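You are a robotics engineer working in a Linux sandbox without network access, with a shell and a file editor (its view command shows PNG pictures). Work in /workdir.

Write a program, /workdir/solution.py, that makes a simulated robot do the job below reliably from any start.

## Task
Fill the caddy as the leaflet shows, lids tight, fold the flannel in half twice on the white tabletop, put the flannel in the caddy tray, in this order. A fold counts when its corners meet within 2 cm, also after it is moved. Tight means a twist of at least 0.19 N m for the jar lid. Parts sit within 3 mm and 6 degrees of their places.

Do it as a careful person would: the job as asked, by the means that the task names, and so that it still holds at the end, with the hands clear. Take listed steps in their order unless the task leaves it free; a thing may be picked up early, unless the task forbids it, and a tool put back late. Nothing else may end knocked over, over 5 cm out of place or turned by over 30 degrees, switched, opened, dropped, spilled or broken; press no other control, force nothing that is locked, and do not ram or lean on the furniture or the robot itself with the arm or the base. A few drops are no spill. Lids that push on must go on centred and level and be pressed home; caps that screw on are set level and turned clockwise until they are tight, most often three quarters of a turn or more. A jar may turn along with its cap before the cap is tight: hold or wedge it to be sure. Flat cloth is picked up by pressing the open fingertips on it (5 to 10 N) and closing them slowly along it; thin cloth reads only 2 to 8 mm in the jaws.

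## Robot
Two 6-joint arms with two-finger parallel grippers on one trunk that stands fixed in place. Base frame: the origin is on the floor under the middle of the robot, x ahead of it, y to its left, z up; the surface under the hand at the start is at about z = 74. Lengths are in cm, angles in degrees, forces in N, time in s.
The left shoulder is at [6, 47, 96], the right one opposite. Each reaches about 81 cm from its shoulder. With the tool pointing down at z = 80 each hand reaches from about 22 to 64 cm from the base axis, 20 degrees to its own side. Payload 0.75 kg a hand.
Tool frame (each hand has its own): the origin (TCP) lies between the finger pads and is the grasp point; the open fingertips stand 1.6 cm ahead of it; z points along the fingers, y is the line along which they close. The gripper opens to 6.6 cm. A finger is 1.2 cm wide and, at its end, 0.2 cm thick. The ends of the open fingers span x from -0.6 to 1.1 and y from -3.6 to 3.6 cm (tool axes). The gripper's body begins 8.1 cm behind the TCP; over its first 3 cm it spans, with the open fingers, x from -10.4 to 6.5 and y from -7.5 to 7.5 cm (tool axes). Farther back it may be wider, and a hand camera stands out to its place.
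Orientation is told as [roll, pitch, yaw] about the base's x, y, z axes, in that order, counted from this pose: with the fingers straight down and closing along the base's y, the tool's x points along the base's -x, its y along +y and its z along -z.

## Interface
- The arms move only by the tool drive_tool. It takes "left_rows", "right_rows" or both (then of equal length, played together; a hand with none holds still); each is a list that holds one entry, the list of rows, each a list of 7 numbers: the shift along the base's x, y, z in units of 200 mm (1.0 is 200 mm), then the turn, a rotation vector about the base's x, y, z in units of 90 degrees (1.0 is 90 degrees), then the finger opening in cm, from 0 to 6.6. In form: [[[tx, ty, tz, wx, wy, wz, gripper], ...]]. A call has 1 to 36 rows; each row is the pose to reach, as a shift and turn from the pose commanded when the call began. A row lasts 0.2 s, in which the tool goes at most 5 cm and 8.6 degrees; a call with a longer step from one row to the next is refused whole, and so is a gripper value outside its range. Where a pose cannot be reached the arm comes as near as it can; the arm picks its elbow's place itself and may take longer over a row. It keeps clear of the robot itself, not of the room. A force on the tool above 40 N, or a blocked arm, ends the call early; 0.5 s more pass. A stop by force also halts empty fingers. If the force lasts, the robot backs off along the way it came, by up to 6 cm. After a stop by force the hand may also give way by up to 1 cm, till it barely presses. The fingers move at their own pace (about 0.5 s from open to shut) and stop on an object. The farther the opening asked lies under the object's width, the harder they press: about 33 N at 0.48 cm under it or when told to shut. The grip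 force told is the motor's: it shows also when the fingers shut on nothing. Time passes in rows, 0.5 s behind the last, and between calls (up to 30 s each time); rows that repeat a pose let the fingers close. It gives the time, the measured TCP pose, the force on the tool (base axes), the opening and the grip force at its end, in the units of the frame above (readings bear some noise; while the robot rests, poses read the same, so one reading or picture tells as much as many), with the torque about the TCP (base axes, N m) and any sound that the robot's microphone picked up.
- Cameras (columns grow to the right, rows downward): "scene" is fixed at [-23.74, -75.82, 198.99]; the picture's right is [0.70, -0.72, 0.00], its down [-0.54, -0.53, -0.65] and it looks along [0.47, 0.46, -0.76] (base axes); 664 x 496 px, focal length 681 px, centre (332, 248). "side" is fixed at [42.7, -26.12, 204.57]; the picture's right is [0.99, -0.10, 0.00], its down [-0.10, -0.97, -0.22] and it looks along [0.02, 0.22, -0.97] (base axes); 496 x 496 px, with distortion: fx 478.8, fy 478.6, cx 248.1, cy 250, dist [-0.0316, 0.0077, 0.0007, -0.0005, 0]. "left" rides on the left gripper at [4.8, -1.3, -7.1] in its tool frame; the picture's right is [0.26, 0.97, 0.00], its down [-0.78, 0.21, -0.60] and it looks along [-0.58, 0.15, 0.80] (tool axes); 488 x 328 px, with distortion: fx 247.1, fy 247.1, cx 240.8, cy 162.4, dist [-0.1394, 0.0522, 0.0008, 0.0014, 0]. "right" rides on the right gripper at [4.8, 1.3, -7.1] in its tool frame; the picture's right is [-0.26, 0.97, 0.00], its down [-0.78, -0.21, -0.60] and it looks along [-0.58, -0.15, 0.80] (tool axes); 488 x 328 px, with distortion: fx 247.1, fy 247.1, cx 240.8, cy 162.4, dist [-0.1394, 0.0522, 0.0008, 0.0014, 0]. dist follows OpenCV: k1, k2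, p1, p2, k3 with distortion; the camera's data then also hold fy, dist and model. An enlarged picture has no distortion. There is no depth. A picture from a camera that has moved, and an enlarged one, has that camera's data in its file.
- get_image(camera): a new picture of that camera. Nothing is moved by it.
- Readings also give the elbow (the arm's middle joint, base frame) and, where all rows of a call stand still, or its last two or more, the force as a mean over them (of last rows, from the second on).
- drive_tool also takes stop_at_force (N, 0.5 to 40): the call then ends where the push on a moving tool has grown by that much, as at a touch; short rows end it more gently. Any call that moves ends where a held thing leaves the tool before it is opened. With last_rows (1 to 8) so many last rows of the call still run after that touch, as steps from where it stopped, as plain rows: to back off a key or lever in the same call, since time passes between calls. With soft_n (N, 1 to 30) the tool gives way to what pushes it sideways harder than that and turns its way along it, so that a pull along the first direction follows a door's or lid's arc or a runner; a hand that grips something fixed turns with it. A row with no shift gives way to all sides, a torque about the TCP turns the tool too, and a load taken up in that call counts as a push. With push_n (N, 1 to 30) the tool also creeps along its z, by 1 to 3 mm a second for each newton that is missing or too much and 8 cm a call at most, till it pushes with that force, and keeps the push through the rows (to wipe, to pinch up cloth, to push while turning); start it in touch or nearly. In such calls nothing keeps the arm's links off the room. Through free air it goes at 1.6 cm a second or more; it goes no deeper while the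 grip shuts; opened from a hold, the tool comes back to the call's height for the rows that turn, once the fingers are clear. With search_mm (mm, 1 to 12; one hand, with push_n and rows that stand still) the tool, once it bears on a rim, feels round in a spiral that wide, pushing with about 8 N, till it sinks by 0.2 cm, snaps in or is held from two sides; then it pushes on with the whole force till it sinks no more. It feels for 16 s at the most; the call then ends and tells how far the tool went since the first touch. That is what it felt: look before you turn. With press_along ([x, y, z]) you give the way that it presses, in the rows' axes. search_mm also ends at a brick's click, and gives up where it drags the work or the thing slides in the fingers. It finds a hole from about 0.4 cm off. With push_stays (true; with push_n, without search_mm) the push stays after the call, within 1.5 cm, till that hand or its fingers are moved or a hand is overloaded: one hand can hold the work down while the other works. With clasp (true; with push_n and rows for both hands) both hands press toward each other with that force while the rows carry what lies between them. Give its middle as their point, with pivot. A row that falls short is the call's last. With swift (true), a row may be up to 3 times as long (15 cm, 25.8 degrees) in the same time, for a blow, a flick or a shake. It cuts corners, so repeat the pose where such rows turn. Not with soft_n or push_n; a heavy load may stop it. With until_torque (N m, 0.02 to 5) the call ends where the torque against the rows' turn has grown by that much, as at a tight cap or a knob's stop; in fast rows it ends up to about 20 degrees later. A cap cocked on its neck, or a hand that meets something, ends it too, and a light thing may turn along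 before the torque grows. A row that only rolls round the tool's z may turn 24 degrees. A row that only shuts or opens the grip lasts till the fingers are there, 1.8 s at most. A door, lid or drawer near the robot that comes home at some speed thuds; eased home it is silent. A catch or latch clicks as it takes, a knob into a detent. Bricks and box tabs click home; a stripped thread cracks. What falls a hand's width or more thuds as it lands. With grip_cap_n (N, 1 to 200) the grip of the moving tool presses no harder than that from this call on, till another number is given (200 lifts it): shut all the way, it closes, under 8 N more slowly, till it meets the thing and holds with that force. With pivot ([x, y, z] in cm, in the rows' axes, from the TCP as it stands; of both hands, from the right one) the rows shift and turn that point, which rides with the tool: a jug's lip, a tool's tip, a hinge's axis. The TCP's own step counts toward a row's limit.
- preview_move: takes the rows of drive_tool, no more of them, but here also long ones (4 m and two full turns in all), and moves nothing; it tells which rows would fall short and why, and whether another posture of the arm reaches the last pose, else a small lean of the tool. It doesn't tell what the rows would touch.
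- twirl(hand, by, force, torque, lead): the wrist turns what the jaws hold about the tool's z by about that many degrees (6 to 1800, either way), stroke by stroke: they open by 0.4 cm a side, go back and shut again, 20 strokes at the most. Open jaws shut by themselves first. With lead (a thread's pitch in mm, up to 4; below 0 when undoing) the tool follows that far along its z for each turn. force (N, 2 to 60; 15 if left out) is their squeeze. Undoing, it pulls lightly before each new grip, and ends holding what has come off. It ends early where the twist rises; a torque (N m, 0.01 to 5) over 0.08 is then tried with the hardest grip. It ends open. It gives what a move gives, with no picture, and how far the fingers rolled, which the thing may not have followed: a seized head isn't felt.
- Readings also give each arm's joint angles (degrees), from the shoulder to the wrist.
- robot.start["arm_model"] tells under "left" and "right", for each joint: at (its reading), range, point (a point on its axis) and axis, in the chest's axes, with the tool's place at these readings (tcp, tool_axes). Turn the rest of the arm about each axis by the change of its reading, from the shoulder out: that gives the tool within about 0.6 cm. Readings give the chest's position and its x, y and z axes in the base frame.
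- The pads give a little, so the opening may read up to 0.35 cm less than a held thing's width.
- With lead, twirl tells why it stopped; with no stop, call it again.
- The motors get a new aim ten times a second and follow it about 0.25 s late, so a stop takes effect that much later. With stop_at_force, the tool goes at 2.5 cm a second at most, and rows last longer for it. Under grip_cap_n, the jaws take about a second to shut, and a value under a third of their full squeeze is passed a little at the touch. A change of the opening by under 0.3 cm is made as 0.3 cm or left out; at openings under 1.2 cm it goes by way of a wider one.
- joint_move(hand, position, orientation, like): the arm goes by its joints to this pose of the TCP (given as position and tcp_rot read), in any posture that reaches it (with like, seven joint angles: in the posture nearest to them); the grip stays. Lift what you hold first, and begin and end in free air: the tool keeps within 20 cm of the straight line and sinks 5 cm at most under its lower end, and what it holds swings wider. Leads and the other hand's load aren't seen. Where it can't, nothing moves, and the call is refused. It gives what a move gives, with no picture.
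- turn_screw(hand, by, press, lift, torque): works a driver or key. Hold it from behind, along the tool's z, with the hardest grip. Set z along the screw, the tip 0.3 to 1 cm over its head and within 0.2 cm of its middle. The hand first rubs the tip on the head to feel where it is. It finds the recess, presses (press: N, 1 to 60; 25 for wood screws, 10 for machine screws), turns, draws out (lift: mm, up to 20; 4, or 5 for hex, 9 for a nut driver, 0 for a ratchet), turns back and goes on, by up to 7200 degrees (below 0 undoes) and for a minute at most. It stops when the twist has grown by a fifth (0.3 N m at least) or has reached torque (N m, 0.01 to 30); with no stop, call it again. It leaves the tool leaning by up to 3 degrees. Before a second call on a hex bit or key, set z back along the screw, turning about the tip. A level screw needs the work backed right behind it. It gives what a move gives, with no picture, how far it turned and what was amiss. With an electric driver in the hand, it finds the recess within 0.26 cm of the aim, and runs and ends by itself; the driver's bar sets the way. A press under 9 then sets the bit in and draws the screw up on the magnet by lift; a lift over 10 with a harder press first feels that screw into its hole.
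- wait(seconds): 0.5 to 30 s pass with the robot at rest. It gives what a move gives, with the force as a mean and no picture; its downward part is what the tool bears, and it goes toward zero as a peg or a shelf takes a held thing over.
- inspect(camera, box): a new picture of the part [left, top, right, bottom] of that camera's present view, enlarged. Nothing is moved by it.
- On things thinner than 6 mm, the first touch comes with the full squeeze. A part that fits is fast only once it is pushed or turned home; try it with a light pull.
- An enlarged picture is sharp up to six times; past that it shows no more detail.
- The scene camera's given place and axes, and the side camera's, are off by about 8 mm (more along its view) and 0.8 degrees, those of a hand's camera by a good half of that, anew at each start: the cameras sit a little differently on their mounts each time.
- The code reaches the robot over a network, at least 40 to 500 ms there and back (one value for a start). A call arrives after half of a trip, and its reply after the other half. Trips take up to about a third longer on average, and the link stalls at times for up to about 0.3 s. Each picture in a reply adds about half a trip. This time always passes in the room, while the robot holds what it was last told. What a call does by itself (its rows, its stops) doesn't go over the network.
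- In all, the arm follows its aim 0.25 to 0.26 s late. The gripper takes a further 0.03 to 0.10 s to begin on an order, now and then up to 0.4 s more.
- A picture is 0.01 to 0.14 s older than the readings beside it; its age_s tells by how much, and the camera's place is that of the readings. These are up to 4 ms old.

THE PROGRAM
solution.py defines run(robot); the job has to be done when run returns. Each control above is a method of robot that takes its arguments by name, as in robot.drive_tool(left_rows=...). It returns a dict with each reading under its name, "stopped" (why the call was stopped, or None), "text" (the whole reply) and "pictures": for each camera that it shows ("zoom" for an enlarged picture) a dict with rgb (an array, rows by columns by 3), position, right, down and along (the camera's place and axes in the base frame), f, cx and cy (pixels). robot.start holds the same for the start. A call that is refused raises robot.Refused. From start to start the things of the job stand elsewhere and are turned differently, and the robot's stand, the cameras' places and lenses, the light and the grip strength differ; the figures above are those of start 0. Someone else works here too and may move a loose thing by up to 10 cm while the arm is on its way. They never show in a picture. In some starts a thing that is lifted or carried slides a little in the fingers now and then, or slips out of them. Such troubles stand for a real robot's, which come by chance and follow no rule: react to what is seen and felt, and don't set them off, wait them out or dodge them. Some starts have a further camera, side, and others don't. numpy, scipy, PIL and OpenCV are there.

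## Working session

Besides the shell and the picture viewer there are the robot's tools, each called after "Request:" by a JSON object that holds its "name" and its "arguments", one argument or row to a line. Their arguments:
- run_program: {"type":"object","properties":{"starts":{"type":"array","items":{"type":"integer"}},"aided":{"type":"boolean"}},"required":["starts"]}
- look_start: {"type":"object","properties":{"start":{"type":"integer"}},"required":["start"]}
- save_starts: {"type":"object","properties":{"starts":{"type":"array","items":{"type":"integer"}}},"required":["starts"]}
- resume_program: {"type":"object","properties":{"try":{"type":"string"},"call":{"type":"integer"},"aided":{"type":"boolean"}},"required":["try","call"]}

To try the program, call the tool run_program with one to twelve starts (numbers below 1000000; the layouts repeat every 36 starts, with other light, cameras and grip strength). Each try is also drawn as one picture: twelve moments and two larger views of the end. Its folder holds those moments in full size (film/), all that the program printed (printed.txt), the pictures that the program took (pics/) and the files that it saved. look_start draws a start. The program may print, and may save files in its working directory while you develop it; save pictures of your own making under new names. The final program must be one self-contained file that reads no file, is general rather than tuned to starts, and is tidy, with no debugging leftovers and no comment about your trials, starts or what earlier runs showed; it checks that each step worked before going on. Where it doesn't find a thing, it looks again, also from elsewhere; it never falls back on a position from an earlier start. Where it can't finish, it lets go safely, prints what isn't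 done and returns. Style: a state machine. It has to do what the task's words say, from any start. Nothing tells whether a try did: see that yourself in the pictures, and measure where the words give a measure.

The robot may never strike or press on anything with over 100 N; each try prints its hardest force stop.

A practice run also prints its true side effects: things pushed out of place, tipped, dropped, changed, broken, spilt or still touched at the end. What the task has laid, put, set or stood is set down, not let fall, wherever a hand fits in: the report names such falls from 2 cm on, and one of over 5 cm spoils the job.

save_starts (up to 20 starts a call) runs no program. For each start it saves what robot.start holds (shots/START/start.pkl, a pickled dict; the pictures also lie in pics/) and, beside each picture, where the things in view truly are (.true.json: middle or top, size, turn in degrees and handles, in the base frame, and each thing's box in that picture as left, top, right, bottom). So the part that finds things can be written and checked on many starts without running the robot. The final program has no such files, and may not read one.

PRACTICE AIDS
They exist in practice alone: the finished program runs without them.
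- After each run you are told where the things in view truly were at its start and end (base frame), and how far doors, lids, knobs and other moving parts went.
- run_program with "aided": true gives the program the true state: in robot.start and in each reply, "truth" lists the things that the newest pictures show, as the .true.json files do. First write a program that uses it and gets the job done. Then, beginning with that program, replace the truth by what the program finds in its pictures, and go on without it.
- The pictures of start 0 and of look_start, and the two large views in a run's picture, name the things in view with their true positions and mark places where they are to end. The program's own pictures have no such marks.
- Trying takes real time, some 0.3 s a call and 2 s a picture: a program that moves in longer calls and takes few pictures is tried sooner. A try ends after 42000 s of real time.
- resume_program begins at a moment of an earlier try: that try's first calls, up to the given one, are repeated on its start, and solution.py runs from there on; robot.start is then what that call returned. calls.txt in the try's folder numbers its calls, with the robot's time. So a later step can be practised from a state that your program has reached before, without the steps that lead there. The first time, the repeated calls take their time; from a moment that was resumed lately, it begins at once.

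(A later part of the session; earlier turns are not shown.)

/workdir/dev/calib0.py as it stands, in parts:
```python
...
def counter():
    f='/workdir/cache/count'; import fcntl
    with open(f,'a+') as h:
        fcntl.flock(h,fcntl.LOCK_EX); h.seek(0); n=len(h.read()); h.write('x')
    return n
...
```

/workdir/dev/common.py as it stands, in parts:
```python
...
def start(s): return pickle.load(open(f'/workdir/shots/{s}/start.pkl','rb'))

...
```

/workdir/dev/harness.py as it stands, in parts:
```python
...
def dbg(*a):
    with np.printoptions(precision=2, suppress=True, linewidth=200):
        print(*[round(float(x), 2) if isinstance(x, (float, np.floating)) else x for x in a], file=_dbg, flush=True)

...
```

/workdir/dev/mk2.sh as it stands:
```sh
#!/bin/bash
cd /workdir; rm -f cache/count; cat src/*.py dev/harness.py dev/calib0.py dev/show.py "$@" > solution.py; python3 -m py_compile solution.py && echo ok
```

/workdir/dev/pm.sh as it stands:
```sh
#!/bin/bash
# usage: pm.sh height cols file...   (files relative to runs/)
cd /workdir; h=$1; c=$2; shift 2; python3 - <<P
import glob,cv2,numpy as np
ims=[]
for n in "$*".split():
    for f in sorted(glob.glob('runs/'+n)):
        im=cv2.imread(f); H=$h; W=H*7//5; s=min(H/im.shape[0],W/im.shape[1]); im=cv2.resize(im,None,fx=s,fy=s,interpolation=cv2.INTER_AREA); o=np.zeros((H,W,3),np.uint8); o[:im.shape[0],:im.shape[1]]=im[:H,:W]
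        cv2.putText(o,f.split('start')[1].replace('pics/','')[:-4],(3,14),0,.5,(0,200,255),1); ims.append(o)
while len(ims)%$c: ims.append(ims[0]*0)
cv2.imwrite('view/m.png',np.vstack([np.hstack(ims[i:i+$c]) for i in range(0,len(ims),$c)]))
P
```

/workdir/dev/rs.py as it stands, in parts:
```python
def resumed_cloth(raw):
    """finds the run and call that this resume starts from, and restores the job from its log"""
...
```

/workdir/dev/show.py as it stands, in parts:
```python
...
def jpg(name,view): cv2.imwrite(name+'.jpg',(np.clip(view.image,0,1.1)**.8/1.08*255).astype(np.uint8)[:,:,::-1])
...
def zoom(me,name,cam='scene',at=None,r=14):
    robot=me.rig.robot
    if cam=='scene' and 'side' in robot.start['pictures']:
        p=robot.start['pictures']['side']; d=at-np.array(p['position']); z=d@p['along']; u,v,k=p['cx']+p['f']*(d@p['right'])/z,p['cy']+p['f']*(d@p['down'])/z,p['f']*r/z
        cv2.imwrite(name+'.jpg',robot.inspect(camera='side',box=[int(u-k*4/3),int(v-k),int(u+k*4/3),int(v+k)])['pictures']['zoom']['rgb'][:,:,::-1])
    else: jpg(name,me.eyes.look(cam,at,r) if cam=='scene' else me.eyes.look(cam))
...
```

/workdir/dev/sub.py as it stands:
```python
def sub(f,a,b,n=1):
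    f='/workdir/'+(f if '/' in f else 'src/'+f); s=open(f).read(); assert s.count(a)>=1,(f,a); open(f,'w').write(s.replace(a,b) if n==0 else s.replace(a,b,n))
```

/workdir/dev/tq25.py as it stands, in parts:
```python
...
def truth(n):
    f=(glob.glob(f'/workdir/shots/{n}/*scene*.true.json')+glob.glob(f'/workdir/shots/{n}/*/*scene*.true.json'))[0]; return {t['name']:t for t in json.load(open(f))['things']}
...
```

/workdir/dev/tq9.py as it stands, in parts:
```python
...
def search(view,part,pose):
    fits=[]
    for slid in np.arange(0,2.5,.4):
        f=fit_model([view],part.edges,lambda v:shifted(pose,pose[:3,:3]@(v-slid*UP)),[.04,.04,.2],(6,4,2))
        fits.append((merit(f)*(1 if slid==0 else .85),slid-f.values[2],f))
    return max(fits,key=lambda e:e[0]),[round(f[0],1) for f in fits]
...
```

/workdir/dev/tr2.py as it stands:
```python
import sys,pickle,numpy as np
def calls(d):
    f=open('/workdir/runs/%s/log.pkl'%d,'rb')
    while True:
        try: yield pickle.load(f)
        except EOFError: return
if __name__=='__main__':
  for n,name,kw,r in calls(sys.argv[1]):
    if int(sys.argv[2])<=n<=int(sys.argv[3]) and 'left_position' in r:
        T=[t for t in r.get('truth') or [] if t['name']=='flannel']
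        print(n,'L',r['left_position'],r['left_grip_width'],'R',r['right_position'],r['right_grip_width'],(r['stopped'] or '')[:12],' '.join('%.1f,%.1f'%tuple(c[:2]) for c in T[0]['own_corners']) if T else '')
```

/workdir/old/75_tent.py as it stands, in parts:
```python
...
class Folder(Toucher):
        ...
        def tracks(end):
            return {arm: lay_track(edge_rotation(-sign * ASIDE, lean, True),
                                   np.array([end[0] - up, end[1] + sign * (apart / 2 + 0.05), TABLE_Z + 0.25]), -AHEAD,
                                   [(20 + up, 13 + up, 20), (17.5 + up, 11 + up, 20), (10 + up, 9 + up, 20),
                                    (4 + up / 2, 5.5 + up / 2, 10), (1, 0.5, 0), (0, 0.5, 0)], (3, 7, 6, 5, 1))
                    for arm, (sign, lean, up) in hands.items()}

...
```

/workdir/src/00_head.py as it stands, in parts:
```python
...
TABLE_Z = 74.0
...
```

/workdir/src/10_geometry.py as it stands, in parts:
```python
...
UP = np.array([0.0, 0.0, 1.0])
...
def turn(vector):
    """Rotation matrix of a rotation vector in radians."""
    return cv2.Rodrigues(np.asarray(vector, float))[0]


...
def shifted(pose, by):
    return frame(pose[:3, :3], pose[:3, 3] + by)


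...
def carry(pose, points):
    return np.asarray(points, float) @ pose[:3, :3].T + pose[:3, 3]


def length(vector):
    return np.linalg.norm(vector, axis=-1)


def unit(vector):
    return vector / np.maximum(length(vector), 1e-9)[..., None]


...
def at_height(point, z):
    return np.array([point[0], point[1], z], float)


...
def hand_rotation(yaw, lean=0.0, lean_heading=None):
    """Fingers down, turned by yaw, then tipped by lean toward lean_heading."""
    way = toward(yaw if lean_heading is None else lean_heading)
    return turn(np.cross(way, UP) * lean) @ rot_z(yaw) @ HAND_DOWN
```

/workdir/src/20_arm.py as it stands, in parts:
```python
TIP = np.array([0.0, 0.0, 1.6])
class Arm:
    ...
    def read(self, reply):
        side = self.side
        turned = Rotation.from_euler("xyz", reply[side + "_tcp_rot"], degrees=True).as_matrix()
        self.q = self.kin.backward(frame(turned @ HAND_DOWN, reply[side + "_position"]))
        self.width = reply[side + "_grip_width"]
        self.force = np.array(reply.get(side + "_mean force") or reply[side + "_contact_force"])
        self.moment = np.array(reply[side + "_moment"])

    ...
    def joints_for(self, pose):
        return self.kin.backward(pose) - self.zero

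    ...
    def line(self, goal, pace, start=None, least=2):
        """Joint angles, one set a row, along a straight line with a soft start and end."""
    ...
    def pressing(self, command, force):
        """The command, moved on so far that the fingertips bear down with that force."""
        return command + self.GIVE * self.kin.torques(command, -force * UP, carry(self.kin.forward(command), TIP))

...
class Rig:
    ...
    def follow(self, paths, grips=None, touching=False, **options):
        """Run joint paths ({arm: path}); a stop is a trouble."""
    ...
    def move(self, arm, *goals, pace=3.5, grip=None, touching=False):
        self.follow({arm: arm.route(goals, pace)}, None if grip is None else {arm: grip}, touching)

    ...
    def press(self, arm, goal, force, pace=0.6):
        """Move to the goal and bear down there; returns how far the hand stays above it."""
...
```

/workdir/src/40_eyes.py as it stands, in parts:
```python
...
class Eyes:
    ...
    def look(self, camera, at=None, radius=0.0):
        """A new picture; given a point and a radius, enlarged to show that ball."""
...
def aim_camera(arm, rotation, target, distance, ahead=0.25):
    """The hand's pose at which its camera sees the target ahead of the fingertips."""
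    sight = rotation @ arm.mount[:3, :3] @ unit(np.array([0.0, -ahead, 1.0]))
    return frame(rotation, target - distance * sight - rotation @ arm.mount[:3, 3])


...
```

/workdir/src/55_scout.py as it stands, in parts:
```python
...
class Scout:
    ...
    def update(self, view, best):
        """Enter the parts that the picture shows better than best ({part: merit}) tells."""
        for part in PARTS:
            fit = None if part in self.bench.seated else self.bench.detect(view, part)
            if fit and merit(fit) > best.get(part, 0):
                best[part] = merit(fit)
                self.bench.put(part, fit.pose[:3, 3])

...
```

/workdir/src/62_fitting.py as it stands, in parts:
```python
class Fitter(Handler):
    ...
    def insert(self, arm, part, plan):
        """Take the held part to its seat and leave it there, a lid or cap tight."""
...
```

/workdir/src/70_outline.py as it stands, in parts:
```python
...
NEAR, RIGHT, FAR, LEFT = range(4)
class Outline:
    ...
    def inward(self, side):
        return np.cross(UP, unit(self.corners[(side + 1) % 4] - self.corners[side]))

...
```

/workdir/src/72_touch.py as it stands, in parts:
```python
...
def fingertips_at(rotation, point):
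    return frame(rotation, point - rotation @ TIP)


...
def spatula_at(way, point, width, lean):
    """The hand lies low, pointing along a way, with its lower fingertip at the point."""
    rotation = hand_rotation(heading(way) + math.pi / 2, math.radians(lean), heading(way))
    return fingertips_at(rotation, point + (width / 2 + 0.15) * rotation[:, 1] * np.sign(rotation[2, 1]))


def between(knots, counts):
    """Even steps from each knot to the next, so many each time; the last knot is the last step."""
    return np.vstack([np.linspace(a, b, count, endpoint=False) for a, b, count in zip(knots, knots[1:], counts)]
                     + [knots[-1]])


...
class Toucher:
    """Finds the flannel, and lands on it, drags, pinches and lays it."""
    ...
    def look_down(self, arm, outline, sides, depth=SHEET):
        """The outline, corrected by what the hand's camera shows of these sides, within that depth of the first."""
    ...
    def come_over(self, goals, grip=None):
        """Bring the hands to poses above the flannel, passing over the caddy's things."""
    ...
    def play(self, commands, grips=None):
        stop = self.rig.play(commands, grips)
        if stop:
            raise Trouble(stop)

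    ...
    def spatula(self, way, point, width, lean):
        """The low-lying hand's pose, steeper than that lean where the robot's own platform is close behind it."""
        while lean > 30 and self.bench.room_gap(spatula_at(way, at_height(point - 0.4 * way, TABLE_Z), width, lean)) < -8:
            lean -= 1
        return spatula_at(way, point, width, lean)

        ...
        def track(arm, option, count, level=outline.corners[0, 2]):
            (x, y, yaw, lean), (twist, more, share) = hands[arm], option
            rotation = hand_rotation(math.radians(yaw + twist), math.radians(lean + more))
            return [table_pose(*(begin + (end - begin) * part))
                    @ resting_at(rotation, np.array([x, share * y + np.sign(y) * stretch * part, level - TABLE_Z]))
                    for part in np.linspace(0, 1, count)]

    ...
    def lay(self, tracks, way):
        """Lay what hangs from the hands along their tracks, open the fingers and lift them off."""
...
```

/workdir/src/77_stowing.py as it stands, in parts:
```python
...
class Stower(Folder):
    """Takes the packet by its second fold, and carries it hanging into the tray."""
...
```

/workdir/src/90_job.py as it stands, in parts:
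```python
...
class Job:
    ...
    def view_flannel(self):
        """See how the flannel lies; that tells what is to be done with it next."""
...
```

View /workdir/view/m.png

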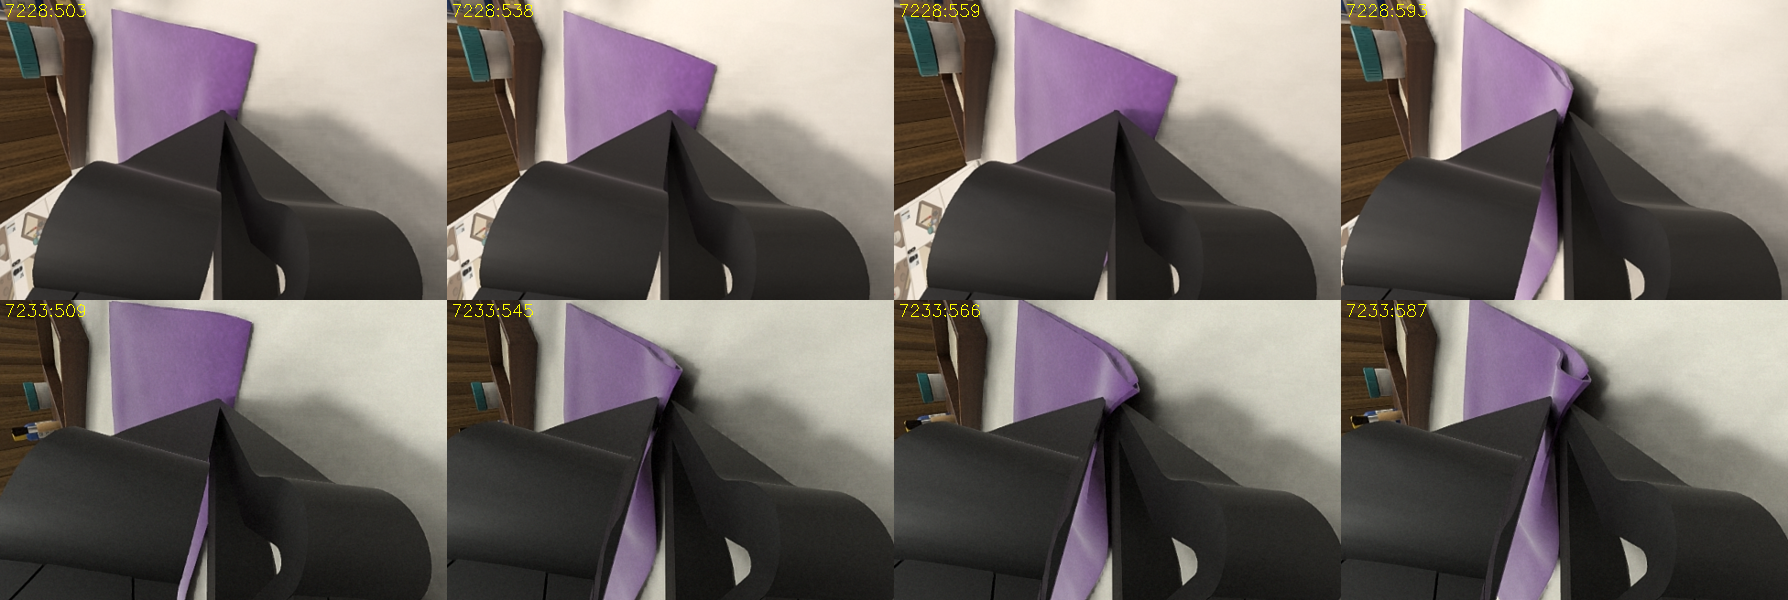

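```bash
cd /workdir && cat dev/rs.py dev/exp86.py; cat cache/sources; cat cache/var; grep -E "SEEN|scoop|SLID right|SCOOP right|hang" runs/147_start7203/debug.txt | cut -c1-330 | tail -9; dev/pm.sh 330 4 147_start7203/end.jpg 147_start7203/scoop.jpg 147_start7203/hang.jpg 147_start7203/tray.jpg
```

```text
def resumed_cloth(raw):
    """finds the run and call that this resume starts from, and restores the job from its log"""
    import glob,re
    want=np.array(raw.start['right_position']+raw.start['left_position']); best=(9,)
    for run in open('/workdir/cache/sources').read().split():
        for d in glob.glob('/workdir/runs/%s'%run):
            f=open(d+'/log.pkl','rb'); last=None
            try:
                while True:
                    k,name,_,e=_pk.load(f); last=e if 'right_position' in e else last
                    best=min(best,(length(np.array(last['right_position']+last['left_position'])-want)+abs(last['t']-raw.start['t'])/300,-k,d.split('/')[-1]))
            except EOFError: pass
    _,n,run=best; n=-n; robot,job=resumed_job(raw,run); job.to_do=[]; job.bench.seated=list(PARTS); job.eyes.look('scene'); c=robot.truth['caddy']
    if length(job.eyes.caddy[:2,3]-c['centre'][:2])>1.5: job.eyes.caddy=table_pose(*c['centre'][:2],c['yaw'])
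    for l in open('/workdir/runs/%s/debug.txt'%run):
        if l.startswith('SEEN'):
            w=l.replace('[',' ').replace(']',' ').split()
            if int(w[1])<=n+1: job.folds=int(w[2]); job.flannel=Outline.placed(*map(float,w[3:6]),SHEET/(1+(job.folds>0)),SHEET/(1+(job.folds>1))); job.drags=int(job.folds==1 and abs(float(w[5]))>45)
    dbg('FROM',run,n,best[0]); return robot,job
def main(raw):
    robot,job=resumed_cloth(raw); V=eval(open('/workdir/cache/var').read()); v=V[counter()%len(V)]; dbg('VAR',v); vars(job.folder).update(v)
    job.TRIES=1; job.run()
141_* 145_*
[{}]
SEEN 471 1 [35.1  5.   0.3] [30.3 14.5 30.  14.9] [1.  0.6 0.8 1. ] true gaps [0.4 0.8]
SEEN 486 1 [ 46.9   4.  -90.7] [30.2 14.9 30.  14.9] [1.  1.  1.  0.5] true gaps [0.5 0.9]
 | grip 0.27 Q -0.1 0.4 | ramp 0.25 Q 0.0 2.0SLID right [ 1.7 11.1 -7.4] [-0.06 -0.11 -0.13]
 | slid moved [[0.0, 0.0], [0.0, 0.0], [0.0, 0.0], [0.0, 0.0]]SCOOP right 0.11 0.25
SEEN 521 2 [44.   6.4  7.4] [15.4 14.6 15.7 14.8] [1.  0.7 0.5 1. ] true spread 1.52 x [-0.2  0.3  0.  -0.2] y [ 0.6  0.7 -0.8 -0.5]
SLID right [ -6.  -14.8   6.4] [ 0.12 -0.11  0.02]
 | slid moved [[0.0, 0.0], [0.0, 0.0], [0.0, 0.0], [0.0, 0.0]]SCOOP right 0.08 0.34
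 | scoop 0.34 pushed 0.0 0.6 0.0 -0.1 | hang 10.0 true 9.2 10.2 10.6 10.5unmoved 0.96 108 [-0.04  0.07 -0.31]
SEEN 552 2 [ 43.2 -25.7 -20. ] [14.8 14.9 15.7 14.4] [1.  0.9 0.9 1. ] true spread 3.13 x [ 0.2  0.6 -0.7 -0. ] y [-0.1  0.2  1.4 -1.6]
```

View /workdir/view/m.png

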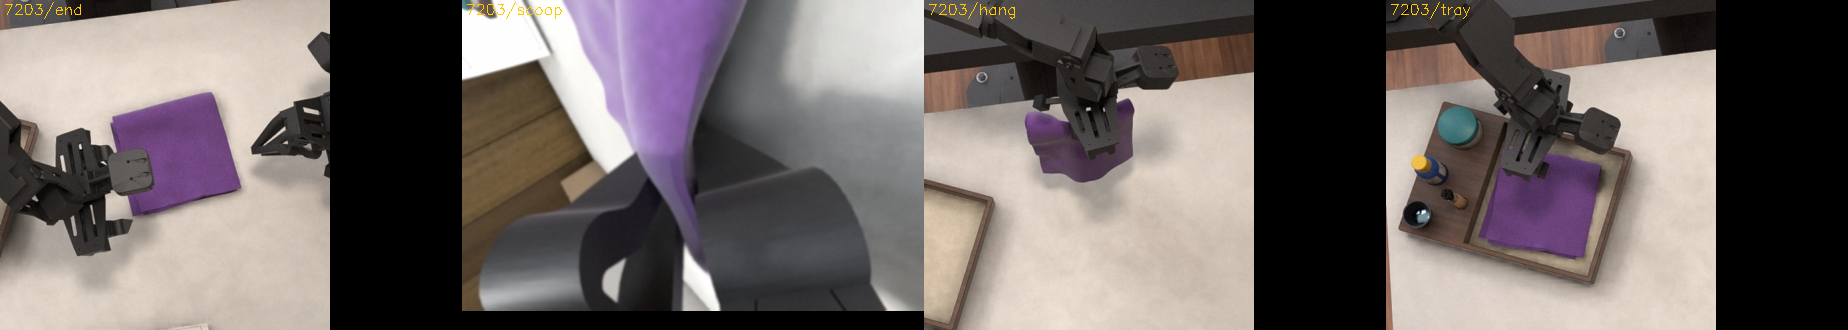

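```bash
cd /workdir && cat > dev/s2.py <<'E'
import sys,glob,re,numpy as np
for pat in sys.argv[1:]:
  for d in sorted(glob.glob('/workdir/runs/%s_*'%pat)):
    try: s=open(d+'/debug.txt').read()
    except OSError: continue
    m=re.search(r'tray SPREAD ([\d.]+) along ([-\d. ]+) side ([-\d. ]+) z ([\d.]+)',s)
    if not m: continue
    b=re.findall(r'true spread ([\d.]+) x \[([^]]*)\] y \[([^]]*)\]',s[:m.start()])
    f=lambda t:np.array(t.split(),float)
    al,si=f(m[2]),f(m[3]); t=re.findall(r'TRAY ([^|\n]*)',s)[-1]; sc=re.findall(r'scoop ([\d.]+)',s)[-1]; h=re.findall(r'hang [\d.]+ true ([\d. ]+)',s)[-1]
    v=re.findall(r'VAR (.*)',s)
    if b: x,y=f(b[-1][1]),f(b[-1][2]); dx=al-al.mean()-x; dy=-(si-si.mean())-y; print(d.split('/')[-1].replace('start',''),b[-1][0],'->',m[1],'dx',(dx-dx[1]).round(1),'dy',(dy-dy[1]).round(1),'al %.1f si %.1f'%(al.mean(),si.mean()),'z',m[4],sc,'AG'*('AGAIN' in s),h,t.replace(' ',''),*v)
E
python3 dev/s2.py 141 142 143 144 145 146 147
```

```text
141_3616 0.81 -> 1.08 dx [ 0.1  0.   0.1 -0.4] dy [ 0.1  0.   0.  -0.3] al 6.9 si 7.5 z 1.6 0.29  9.5 10.2 10.7 10.6 [-1.0.](-1,10,0)
141_3619 1.30 -> 1.09 dx [-0.3  0.  -0.3 -0.4] dy [-0.1  0.   0.2 -0. ] al 6.9 si 7.4 z 1.7 0.41  9.4 10.1 11.0 11.0 [1.0.](-1,10,0)
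141_3620 3.64 -> 3.01 dx [-0.2  0.   0.2 -0.5] dy [-0.2  0.   0.2 -0.4] al 8.5 si 6.7 z 1.4 0.73 AG 10.2 11.0 12.2 11.9 [-1.-0.](-1,10,0)
141_3621 2.22 -> 0.94 dx [-0.4  0.  -0.8 -0.7] dy [-0.7  0.  -0.1 -0.5] al 6.8 si 7.2 z 1.7 0.42  9.1 9.9 11.0 11.0 [-1.-0.](-1,10,0)
141_3622 0.86 -> 2.52 dx [-1.   0.   0.3  0.9] dy [-0.1  0.   0.1  0.2] al 7.1 si 8.7 z 1.7 0.64 AG 8.1 9.4 10.1 11.0 [1.0.](-1,10,0)
141_3623 1.07 -> 0.88 dx [-0.2  0.  -0.3 -0.7] dy [ 0.1  0.  -0.  -0.1] al 6.3 si 7.2 z 1.7 0.46  9.1 9.7 10.8 10.8 [-1.0.](-1,10,0)
141_3625 2.57 -> 2.00 dx [0.3 0.  0.4 0.3] dy [-0.   0.  -0.6 -0.1] al 7.2 si 8.2 z 1.7 0.39  9.5 10.8 10.2 10.7 [-1.-0.](-1,10,0)
142_3622 0.86 -> 0.86 dx [ 0.   0.  -0.  -0.4] dy [-0.   0.   0.3 -0.2] al 6.6 si 7.1 z 1.7 0.38  8.6 9.5 9.9 10.0 [1.0.](-1,10,0) {}
143_3625 2.71 -> 2.51 dx [0.6 0.  1.7 0.8] dy [-2.1  0.  -4.3 -1.7] al 5.4 si 8.2 z 1.5 0.30  8.8 9.5 10.2 10.0 [-1.-0.](-1,10,0) {}
145_3605 0.91 -> 1.27 dx [ 0.1  0.  -0.4 -0.4] dy [-0.   0.   0.1 -0.2] al 5.9 si 7.9 z 1.6 0.30  9.1 10.1 10.2 10.0 [-1.0.](-1,10,0)
145_3606 0.87 -> 0.77 dx [-0.1  0.  -0.3 -0.4] dy [0.  0.  0.1 0. ] al 7.0 si 7.4 z 1.6 0.34  8.7 9.4 10.4 10.3 [-1.-0.](-1,10,0)
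145_3607 0.98 -> 0.81 dx [ 0.1  0.   0.1 -0.4] dy [ 0.2  0.   0.2 -0.2] al 6.8 si 7.5 z 1.6 0.30  8.9 9.7 10.1 10.1 [-1.-0.](-1,10,0)
145_3615 1.39 -> 6.02 dx [ 0.4  0.   0.1 -0.5] dy [-0.   0.   0.3  5.7] al 6.2 si 7.1 z 1.4 0.32  9.8 10.6 10.7 10.6 [1.0.](-1,10,0)
145_3618 1.27 -> 1.46 dx [ 0.3  0.   0.2 -0.4] dy [-0.   0.   0.6 -0.3] al 6.6 si 7.6 z 1.6 0.36  9.3 10.1 10.3 10.3 [-1.-0.](-1,10,0)
145_3620 0.73 -> 1.03 dx [-0.1  0.  -0.1 -0.3] dy [-0.2  0.   0.  -0.3] al 6.4 si 8.3 z 1.6 0.30  9.6 10.3 10.3 10.7 [-1.-0.](-1,10,0)
145_3625 1.11 -> 0.93 dx [ 0.   0.  -0.  -0.1] dy [ 0.1  0.   0.2 -0. ] al 6.3 si 7.6 z 1.6 0.32  9.2 9.9 10.4 10.4 [-1.-0.](-1,10,0)
145_3627 1.15 -> 0.81 dx [-0.1  0.  -0.  -0.3] dy [ 0.1  0.   0.4 -0.1] al 6.4 si 7.4 z 1.6 0.32  8.9 10.0 10.5 10.7 [1.-0.](-1,10,0)
146_3600 1.09 -> 0.94 dx [ 0.   0.  -0.1 -0.2] dy [-0.1  0.   0.1 -0.1] al 7.0 si 7.1 z 1.6 0.46  8.6 9.4 10.4 10.5 [-1.-0.](-1,10,0)
146_3601 0.91 -> 0.86 dx [-0.   0.   0.2 -0.2] dy [-0.2  0.   0.3 -0.4] al 6.6 si 6.5 z 1.6 0.35  8.8 9.8 9.6 9.8 [-1.0.](-1,10,0)
146_3608 1.21 -> 1.58 dx [-1.   0.  -1.1 -1.7] dy [-0.7  0.  -0.5 -1. ] al 6.9 si 7.6 z 2.3 0.39  8.5 9.6 10.3 10.6 [-1.0.](-1,10,0)
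146_3609 1.56 -> 1.76 dx [-0.2  0.   0.3  0.6] dy [-0.1  0.   1.3  1.4] al 6.4 si 6.7 z 1.6 0.40  8.6 10.1 9.5 9.6 [1.-0.](-1,10,0)
146_3610 1.28 -> 1.62 dx [-0.1  0.   0.3  0.1] dy [-0.1  0.   0.6  0.2] al 7.0 si 7.0 z 1.6 0.55 AG 8.3 9.4 10.6 10.7 [-1.-0.](-1,10,0)
146_3614 1.19 -> 1.32 dx [ 0.2  0.   0.  -0.3] dy [-0.3  0.   0.  -0.4] al 7.1 si 7.2 z 1.5 0.35  9.3 10.3 10.4 10.4 [1.-0.](-1,10,0)
146_3615 1.73 -> 1.71 dx [-0.   0.  -0.2 -0.8] dy [0.2 0.  0.5 0.1] al 6.6 si 8.3 z 1.7 0.30  9.2 9.9 10.5 10.4 [1.0.](-1,10,0)
146_3626 1.34 -> 1.07 dx [-0.2  0.  -0.3 -0.5] dy [-0.3  0.   0.2 -0. ] al 7.4 si 7.3 z 1.7 0.60 AG 9.2 10.2 11.4 11.3 [-1.0.](-1,10,0)
146_3629 1.94 -> 1.21 dx [-0.3  0.  -1.  -1.3] dy [-0.5  0.  -0.8 -1.2] al 6.8 si 7.0 z 2.0 0.47 AG 8.3 9.4 10.3 10.4 [-1.0.](-1,10,0)
146_3630 0.87 -> 0.77 dx [-0.1  0.  -0.3 -0.2] dy [-0.1  0.  -0.  -0. ] al 6.8 si 7.3 z 1.6 0.40  8.6 9.5 10.3 10.3 [-1.-0.](-1,10,0)
147_7203 1.52 -> 3.13 dx [ 0.1  0.  -0.2 -0.8] dy [-0.2  0.  -0.4  2.3] al 7.8 si 6.8 z 1.9 0.34  9.2 10.2 10.6 10.5 [-1.-0.](-1,10,0)
147_7204 0.88 -> 1.45 dx [-0.5  0.  -0.6 -0.9] dy [-0.4  0.   0.  -0.4] al 6.8 si 7.4 z 1.7 0.41  8.8 10.3 10.6 10.8 [-1.0.](-1,10,0)
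147_7211 1.40 -> 1.51 dx [-0.1  0.   0.1 -0.1] dy [-0.3  0.   0.2  0.3] al 6.9 si 7.4 z 1.7 0.44  8.6 9.6 10.5 11.0 [-1.0.](-1,10,0)
147_7212 1.55 -> 1.12 dx [-0.1  0.  -0.5 -0.5] dy [-0.3  0.  -0.9 -0.2] al 6.9 si 7.0 z 1.7 0.49 AG 8.1 9.1 10.2 10.3 [-1.0.](-1,10,0)
147_7213 0.93 -> 0.91 dx [ 0.   0.  -0.1 -0.4] dy [0.2 0.  0.2 0.1] al 5.9 si 7.8 z 1.6 0.30  9.3 9.9 10.5 10.4 [1.0.](-1,10,0)
147_7217 1.67 -> 1.05 dx [-0.2  0.   0.4  0.3] dy [-0.   0.   1.1  1.4] al 6.5 si 6.9 z 1.6 0.32  9.5 10.4 10.2 10.2 [-1.0.](-1,10,0)
147_7224 1.00 -> 1.45 dx [ 0.2  0.  -0.1 -0.3] dy [-0.2  0.  -0.2 -0.4] al 7.8 si 7.3 z 1.7 0.36  9.6 10.5 10.9 10.9 [-1.-0.](-1,10,0)
147_7232 1.32 -> 1.63 dx [ 0.1  0.   0.1 -0.4] dy [-0.   0.  -0.2 -0.7] al 6.9 si 7.8 z 1.7 0.36  8.9 10.1 10.3 10.3 [-1.0.](-1,10,0)
147_7234 1.05 -> 1.08 dx [-0.   0.  -0.1 -0.1] dy [-0.1  0.   0.1 -0.3] al 7.0 si 7.0 z 1.6 0.29  9.0 9.6 10.2 10.0 [1.0.](-1,10,0)
147_7235 1.18 -> 1.07 dx [-0.   0.  -0.  -0.1] dy [-0.2  0.   0.  -0.3] al 6.7 si 6.8 z 1.7 0.45  8.7 9.4 10.6 10.6 [-1.-0.](-1,10,0)
```

```bash
cd /workdir && cat > dev/s3.py <<'E'
import sys,glob,re,numpy as np; sys.path.insert(0,'/workdir/dev')
from tr2 import calls
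from scipy.spatial.transform import Rotation as Ro
np.set_printoptions(precision=1,suppress=True,linewidth=200)
for pat in sys.argv[1:]:
  for d in sorted(glob.glob('/workdir/runs/%s*'%pat)):
    run=d.split('/')[-1]; out=[]; u=None; last=None; prev=None
    for n,name,kw,r in calls(run):
        if 'right_position' in r: last=r
        T=[t for t in r.get('truth') or [] if t['name']=='flannel']
        if not T: continue
        C=np.array(T[0]['own_corners']); D=np.linalg.norm(C[:,None]-C,axis=2).max()
        if D<4 and C[:,2].max()<76 and not out: u=np.argsort(-C[:,2])
        if u is not None and last['right_grip_width']<.8 and C[:,2].min()>75.5 and 'right_position' in r:
            R=Ro.from_euler('xyz',last['right_tcp_rot'],degrees=True).as_matrix()@np.diag([-1,1,-1]); L=(C[u]-last['right_position'])@R
            out.append('%d lean%3.0f x%s y%s'%(n,np.degrees(np.arcsin(R[2,1])),L[:,0],L[:,1]))
    if out: print(run.replace('start',''),*(out if len(pat)>5 else out[-1:]),sep='\n  ' if len(pat)>5 else ' ')
E
python3 dev/s3.py 147_start7203 141 143 145 146 147
```

```text
147_7203
  540 lean-14 x[8.  6.8 6.4 5.6] y[2.  3.2 5.7 6.3]
  542 lean -3 x[8.5 7.7 6.5 5.8] y[-0.5  0.8  4.4  5.2]
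  544 lean-13 x[7.3 6.  5.4 4.6] y[2.2 3.  5.4 6.1]
141_3616 530 lean-11 x[6.  4.8 4.7 4.2] y[2.3 2.8 4.1 4.9]
141_3619 592 lean-14 x[7.6 6.5 5.4 4.9] y[3.  3.5 5.8 6. ]
141_3620 541 lean -8 x[7.2 6.6 4.9 3.8] y[-0.7 -0.3  0.4 -0.2]
141_3621 538 lean-10 x[8.1 6.9 5.6 5.2] y[0.6 1.8 3.8 4. ]
141_3622 581 lean-10 x[7.3 6.6 7.  6.3] y[-0.1 -0.5  0.3  0.5]
141_3623 519 lean -9 x[7.1 5.9 5.6 4.8] y[0.6 1.4 3.1 4.1]
141_3625 580 lean -7 x[7.3 5.9 4.4 4.7] y[2.1 2.9 2.4 2.9]
143_3625 36 lean -7 x[7.5 4.7 6.5 5.2] y[2.  1.6 2.2 2.3]
145_3601 570 lean -0 x[7.7 6.7 6.8 6.3] y[-1.3 -0.6  2.1  2.3]
145_3605 533 lean-11 x[6.8 5.6 5.2 4.5] y[1.9 2.6 3.8 4.6]
145_3606 538 lean -8 x[6.9 5.9 5.  4.6] y[1.  1.1 2.7 3. ]
145_3607 553 lean -8 x[6.3 4.9 4.6 3.9] y[1.9 2.6 3.1 4.1]
145_3615 528 lean-10 x[6.4 5.8 4.8 3.8] y[1.6 2.  3.7 4.7]
145_3618 525 lean -9 x[7.  5.7 5.7 5.2] y[1.8 1.8 2.9 4. ]
145_3620 507 lean -9 x[7.2 6.  5.5 5.3] y[1.4 1.5 2.4 3.5]
145_3625 552 lean -7 x[6.9 5.7 5.2 4.5] y[0.4 0.9 2.6 3.1]
145_3627 550 lean -9 x[6.5 5.4 4.4 3.7] y[0.9 1.7 3.  3.7]
146_3600 480 lean -8 x[6.9 5.9 5.5 5. ] y[0.3 0.8 2.4 2.9]
146_3601 515 lean-11 x[7.4 6.2 6.2 6.3] y[0.4 1.5 2.  2.4]
146_3608 556 lean-11 x[8.3 7.3 6.8 5.6] y[0.8 1.2 3.2 4.1]
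146_3609 658 lean-12 x[6.4 5.3 5.4 4.7] y[1.5 2.3 3.1 3.1]
146_3610 616 lean-10 x[7.3 5.7 5.3 4.5] y[0.6 2.4 3.1 4. ]
146_3614 526 lean -9 x[7.  6.2 6.2 5.5] y[1.4 1.6 3.2 3.7]
146_3615 526 lean-10 x[7.3 5.9 5.7 5.1] y[2.2 2.5 4.6 5.4]
146_3626 572 lean-14 x[7.1 6.  4.8 4.1] y[2.9 3.2 5.7 5.6]
146_3629 569 lean-13 x[6.9 5.8 5.4 4.8] y[1.7 2.5 3.6 3.8]
146_3630 549 lean-13 x[7.  6.1 5.2 4.9] y[1.8 2.2 3.8 4.1]
147_7203 544 lean-13 x[7.3 6.  5.4 4.6] y[2.2 3.  5.4 6.1]
147_7204 539 lean-12 x[7.9 6.6 6.  5.5] y[2.  1.9 3.8 4.3]
147_7211 530 lean-11 x[7.3 5.9 6.1 4.8] y[1.6 2.2 3.6 4.1]
147_7212 542 lean -9 x[7.2 6.2 6.  5.1] y[0.9 1.8 3.6 4.2]
147_7213 573 lean-12 x[7.3 6.5 5.7 4.8] y[2.3 2.6 4.2 4.8]
147_7217 537 lean -9 x[7.2 6.3 5.9 5.4] y[1.2 1.3 3.  3.2]
147_7224 560 lean-13 x[7.3 6.8 6.3 5.9] y[1.  1.6 3.7 4.2]
147_7232 523 lean-10 x[6.4 5.8 5.8 5.3] y[1.7 1.4 3.  3.3]
147_7234 566 lean -9 x[6.2 5.3 5.3 4.4] y[1.9 2.4 3.8 4.5]
147_7235 536 lean-10 x[6.4 5.6 5.3 4.9] y[0.7 1.3 3.  3.3]
```

```bash
cd /workdir && echo "147_* 145_start3615" > cache/sources && echo "[{}]" > cache/var && cat > dev/exp89.py <<'E'
def entry_test(robot,job,v):
    F=job.folder; rig=job.rig; left,right=rig.arms; job.view_flannel(); strip=job.flannel
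    along, across = strip.inward(RIGHT), strip.inward(NEAR)
    F.come_over({left: spatula_at(across, strip.corners[1] + 4 * along + 14 * UP, 5.0, 24), right: spatula_at(along, strip.corners[2] + 4 * across + 14 * UP, 5.0, 24)}, 5.0)
    strip = F.look_down(left, strip, (RIGHT, NEAR, FAR)); C0=np.array(robot.truth['flannel']['own_corners']); near=np.argsort(C0[:,0])[:2]
    along, across = strip.inward(RIGHT), strip.inward(NEAR)
    points = strip.corners[1] + np.array(v.get('path',[[8.5, -1.2],[7.5,-.3],[6.6,.6], [6.0, 1.2], [2.2, 2.6]])) @ [along, across]
    arm,way,width,lean,force=left,across,5.0,v.get('lean',58),v.get('force',1.5)
    def pose(point, z, opening=width, leaning=lean): return F.spatula(way, at_height(point, z), opening, leaning)
    rig.move(arm, pose(points[0], TABLE_Z + 8, leaning=lean - 6), pose(points[0], TABLE_Z + 1.2), grip=width)
    rig.follow({arm: arm.line(pose(points[0], TABLE_Z + 0.6), 1.0, least=3)})
    rig.press(arm, pose(points[0], TABLE_Z - 0.15), 4.0, 0.3); level = arm.lowest
    dbg('X level',level-TABLE_Z,arm.width,arm.force)
    rig.move(right,aim_camera(right,hand_rotation(math.radians(60),math.radians(35)),points[2],17,0.3))
    for k in range(1,len(points)):
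        steps = between(points[k-1:k+1], np.ceil(length(np.diff(points[k-1:k+1], axis=0)) / 0.42).astype(int))[1:]
        commands = arm.commands([arm.joints_for(pose(step, level)) for step in steps])
        forces = np.interp((steps - points[0]) @ way, (2.0, 3.5), (force, -1.0))
        stop = rig.play({arm: [arm.pressing(*row) for row in zip(commands, forces)]})
        jpg('x%d'%k,job.eyes.look('right',points[k],4)); C=np.array(robot.truth['flannel']['own_corners'])
        dbg('X',k,'z',arm.lowest-level,arm.width,arm.force,'moved',(C-C0)[near].mean(0),stop)
def lay_test(self,tracks,way):
    rig=self.rig; R=rig.right; track=tracks[R]; robot=rig.robot
    for a,b in ((0,4),(4,6),(6,8),(8,10),(10,13),(13,16),(16,99)):
        rig.follow({R:(R.line(track[0],1.5) if a==0 else [])+[R.joints_for(p) for p in track[a:b]]})
        zoom(self,'l%02d'%a,at=R.tip-4*UP,r=13); jpg('s%02d'%a,self.eyes.look('scene',R.tip-4*UP,13)); C=np.array(robot.truth['flannel']['own_corners'])[self._u]
        dbg('X',b,'side',(C-R.tip)@np.cross(UP,way),'along',(C-R.tip)@way,'z',C[:,2]-74)
    Toucher.lay(self,{R:track[-1:]},way)
def main(raw):
    robot,job=resumed_cloth(raw); V=eval(open('/workdir/cache/var').read()); v=V[counter()%len(V)]; dbg('VAR',v)
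    if job.folds==1: return entry_test(robot,job,v)
    Stower.lay=lay_test; vars(job.folder).update(v); job.TRIES=1; job.run()
E
dev/mk2.sh dev/rs.py dev/exp89.py
```

```text
ok
```

Request:
{"name": "resume_program", "arguments": {
  "try": "147_start7228",
  "call": 495,
  "aided": true
}}

```text
start 7228: the program ran to its end; ended at 880 s after 19 calls; force stops 0; side effects: none; picture: runs/148_start7228/film.png
truly, at the start (base frame, cm): caddy middle [46.0, -28.0, 75.5], turned -111.0 degrees; soaking jar middle [43.9, 39.5, 76.8], turned 95.0 degrees; ring sieve middle [40.6, 51.8, 76.3], turned -97.0 degrees; silver wash bottle middle [42.0, 24.0, 78.5], turned -130.0 degrees; eye loupe middle [28.2, 22.4, 76.2], turned -179.0 degrees; ring brush middle [44.7, 29.5, 78.5], turned -63.0 degrees; jar lid middle [33.4, 38.3, 74.7], turned -66.0 degrees; bottle cap middle [29.0, 14.8, 75.0], turned -98.0 degrees; flannel middle [46.7, 4.6, 74.2], its own corners [[30.2, 17.1, 74.1], [33.7, -11.3, 74.3], [63.2, -8.0, 74.1], [59.8, 20.5, 74.1]], 97% lying open; white tabletop top [56.2, 7.5, 74.0], turned -90.0 degrees; caddy tray top [50.3, -29.7, 74.8], turned -111.0 degrees
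truly, at the end (base frame, cm): caddy middle [45.9, -28.1, 75.5], turned -111.0 degrees; soaking jar middle [38.9, -18.6, 77.6], turned -155.0 degrees; ring sieve middle [38.9, -18.7, 77.5], turned -4.0 degrees; silver wash bottle middle [34.4, -24.4, 79.3], turned 122.0 degrees; eye loupe middle [32.0, -30.6, 77.0], turned 129.0 degrees; ring brush middle [37.9, -29.2, 79.4], turned -67.0 degrees; jar lid middle [38.9, -18.6, 80.0], turned -87.0 degrees; bottle cap middle [34.4, -24.4, 83.4], turned -123.0 degrees; flannel middle [45.9, 1.8, 74.2], its own corners [[60.9, -3.6, 74.1], [31.6, -6.3, 74.1], [31.5, -6.6, 74.3], [61.2, -4.2, 74.3]], 52% lying open; white tabletop top [56.2, 7.5, 74.0], turned -90.0 degrees; caddy tray top [50.2, -29.7, 74.8], turned -111.0 degrees; leaflet middle [77.6, -6.9, 87.3], turned -92.0 degrees
```

Request:
{"name": "resume_program", "arguments": {
  "try": "147_start7203",
  "call": 521,
  "aided": true
}}

```text
start 7203: the program ran to its end; ended at 993 s after 58 calls; force stops 0; side effects: none; picture: runs/149_start7203/film.png
truly, at the start (base frame, cm): caddy middle [41.8, -29.3, 75.5], turned -23.0 degrees; soaking jar middle [48.2, 29.2, 76.8], turned -158.0 degrees; ring sieve middle [60.0, 41.0, 76.3], turned 7.0 degrees; silver wash bottle middle [27.0, 12.1, 78.5], turned 128.0 degrees; eye loupe middle [34.7, 34.4, 76.2], turned -81.0 degrees; ring brush middle [29.8, 41.8, 78.5], turned -53.0 degrees; jar lid middle [46.7, 53.1, 74.7], turned 41.0 degrees; bottle cap middle [40.8, 40.8, 75.0], turned 143.0 degrees; flannel middle [50.0, 5.5, 74.2], its own corners [[34.7, 19.3, 74.1], [35.7, -9.2, 74.3], [65.3, -8.5, 74.1], [64.4, 20.2, 74.1]], 97% lying open; white tabletop top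 [56.2, 7.5, 74.0], turned -90.0 degrees; caddy tray top [43.5, -25.0, 74.8], turned -23.0 degrees
truly, at the end (base frame, cm): caddy middle [41.8, -29.3, 75.5], turned -23.0 degrees; soaking jar middle [31.9, -36.1, 77.6], turned 95.0 degrees; ring sieve middle [31.9, -36.2, 77.5], turned -42.0 degrees; silver wash bottle middle [37.9, -40.6, 79.3], turned 53.0 degrees; eye loupe middle [43.9, -43.2, 77.0], turned -78.0 degrees; ring brush middle [42.7, -37.3, 79.3], turned 86.0 degrees; jar lid middle [31.9, -36.1, 80.0], turned 121.0 degrees; bottle cap middle [37.9, -40.6, 83.4], turned 69.0 degrees; flannel middle [43.3, -25.9, 75.3], its own corners [[47.7, -32.4, 74.9], [47.3, -34.4, 75.8], [47.9, -34.2, 75.3], [47.1, -35.5, 74.9]], 27% lying open; white tabletop top [56.2, 7.5, 74.0], turned -90.0 degrees; caddy tray top [43.6, -25.0, 74.8], turned -23.0 degrees
done
```

```bash
cd /workdir; grep -E "^X|X [0-9]|FROM|CRASH|TROUBLE|tray" runs/148_*/debug.txt runs/149_*/debug.txt -h | cut -c1-220; dev/pm.sh 400 4 $(cd runs; ls 148_*/x?.jpg)
```

```text
FROM 147_start7228 495 0.04
X level 0.33 4.93 [-9.3  7.7 13.9]
X 1 z 0.13 5.03 [ 6.8 -3.7 -7.4] moved [0. 0. 0.] None
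X 2 z 0.11 5.03 [ 5.8 -4.9 -8.6] moved [ 0.  -0.1  0. ] None
X 3 z 0.12 5.03 [ 6.5 -3.1 -6.5] moved [ 0.05 -0.6   0.  ] None
X 4 z 0.38 5.02 [10.  -0.9 -7.3] moved [ 0.15 -1.4   0.  ] None
FROM 147_start7203 521 0.03
X 4 side [7.8  6.99 7.78 4.61] along [-1.46 -1.34  0.07  0.51] z [2.3 1.3 0.9 1.4]
X 6 side [8.16 7.49 8.86 3.77] along [-3.03 -3.08 -2.13 -1.1 ] z [1.6 0.7 0.5 1.9]
X 8 side [8.18 7.6  8.97 3.73] along [-5.47 -5.55 -4.6  -2.87] z [1.4 0.7 0.3 2. ]
X 10 side [7.84 7.25 8.67 3.85] along [-7.59 -7.46 -6.64 -4.43] z [2.  1.  0.5 1.9]
X 13 side [7.87 7.23 8.68 5.63] along [-8.47 -8.96 -8.59 -7.87] z [4.1 3.3 2.6 2.9]
X 16 side [8.19 7.76 9.21 6.02] along [-7.86 -8.12 -7.75 -7.08] z [1.7 1.3 0.9 0.9]
X 99 side [7.65 7.28 8.78 5.73] along [-9.16 -9.54 -9.3  -8.58] z [1.9 1.2 0.9 0.9]
 | tray SPREAD 3.16 along 7.0 7.5 7.2 6.6 side 7.2 6.8 8.3 5.2 z 1.8
```

View /workdir/view/m.png

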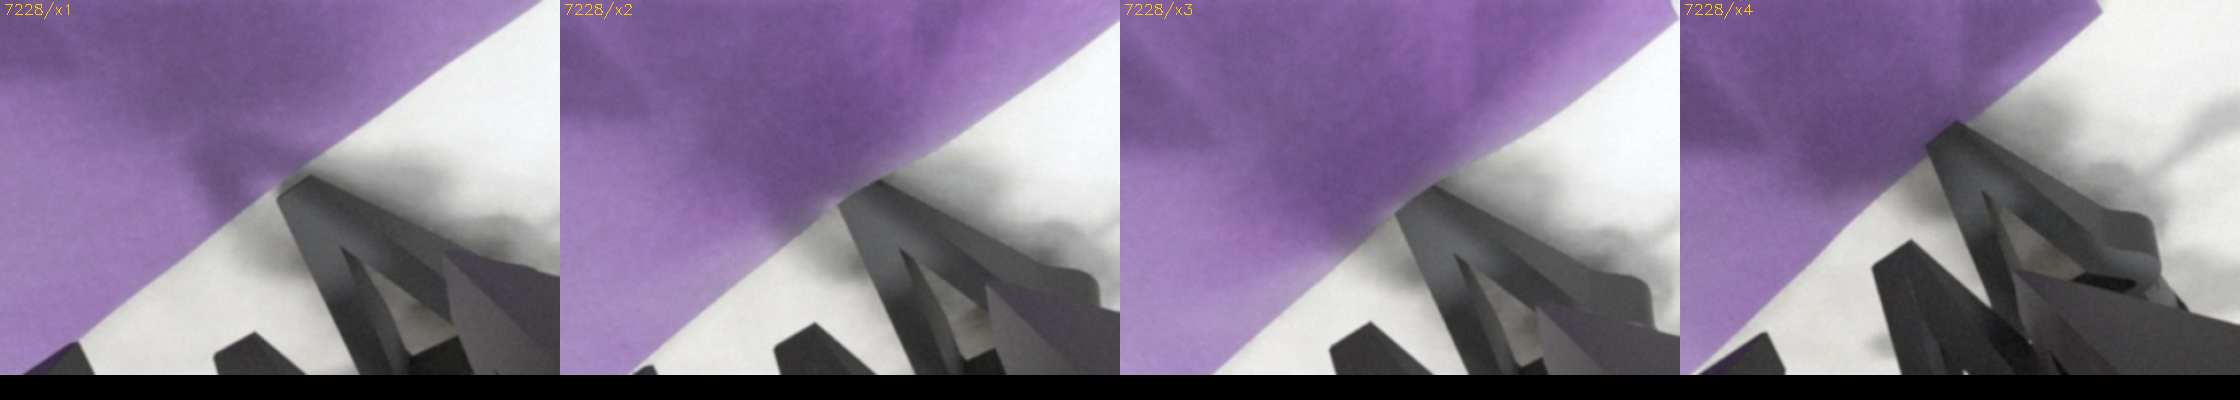

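```bash
cd /workdir; ls runs | tail -3; echo "[{'force':4},{'force':6.5},{'force':4,'lean':62}]" > cache/var; dev/mk2.sh dev/rs.py dev/exp89.py; dev/pm.sh 300 4 $(cd runs; ls 149_*/l0[0468].jpg 149_*/l1[036].jpg 149_*/tray.jpg)
```

```text
147_start7235
148_start7228
149_start7203
ok
```

View /workdir/view/m.png

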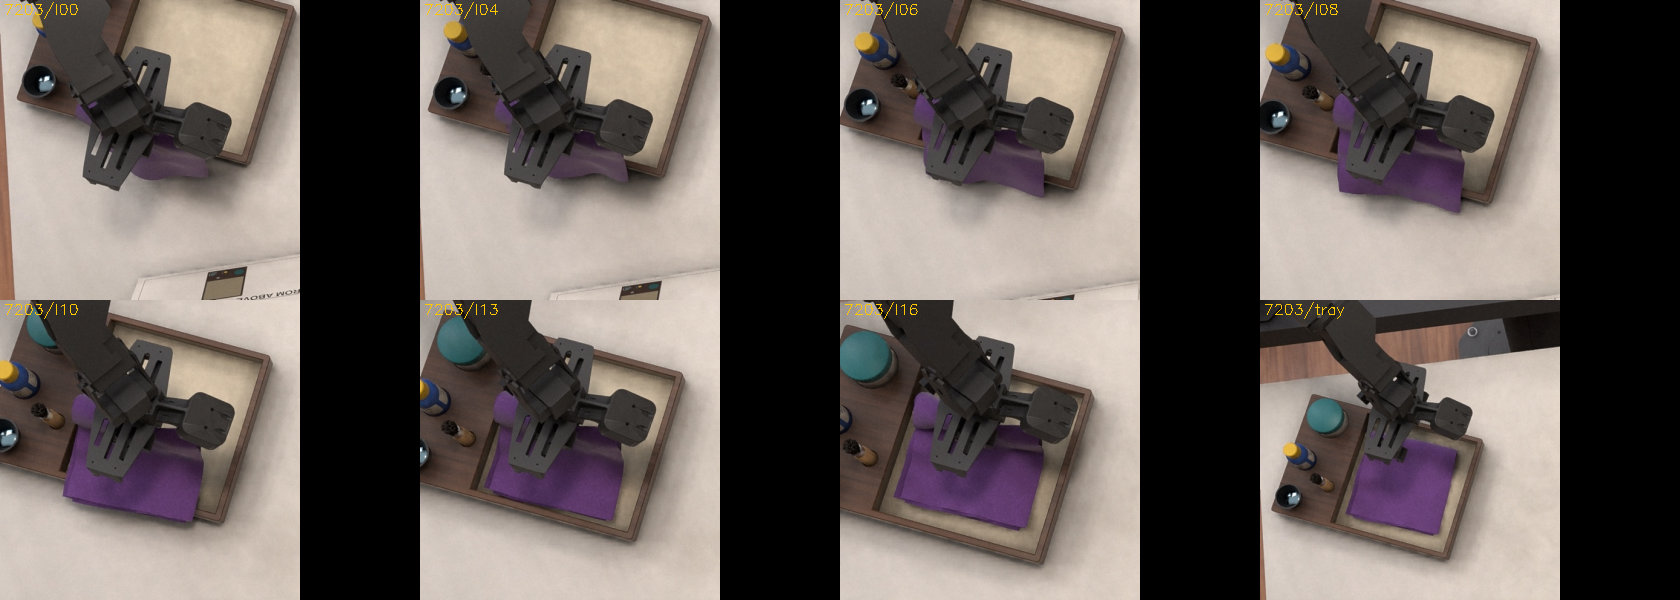

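```bash
cd /workdir && python3 - <<'E'
import sys; sys.path.insert(0,'dev')
from sub import sub
sub('dev/exp89.py','''    for a,b in ((0,4)''','''    idx=np.arange(len(track)); side=unit(at_height(track[0][:3,0],0))
    off=np.interp(idx,*getattr(self,'off',([0],[0]))); ln=np.interp(idx,*getattr(self,'ln',([0],[0])))
    tilt=lambda p,l,o:fingertips_at(turn(np.cross(-way,UP)*math.radians(l))@p[:3,:3],carry(p,TIP)+o*side)
    if hasattr(self,'flip'):
        for l in (self.flip,ln[0]):
            rig.move(R,shifted(tilt(track[0],l,off[0]),3*UP),pace=1.5); self.eyes.look('scene'); C=np.array(robot.truth['flannel']['own_corners'])[self._u]
            dbg('X flip',l,'side',(C-R.tip)@np.cross(UP,way),'along',(C-R.tip)@way,'z',C[:,2]-74)
    track=[tilt(p,l,o) for p,l,o in zip(track,ln,off)]
    for a,b in ((0,1),(1,4)''')
sub('dev/exp89.py',"zoom(self,'l%02d'%a,at=R.tip-4*UP,r=13); ","")
E
echo "[{'force':4},{'force':6.5},{'off':([0,9],[6,0])},{'ln':([3,9],[-15,0]),'flip':-45}]" > cache/var; dev/mk2.sh dev/rs.py dev/exp89.py
```

```text
ok
```

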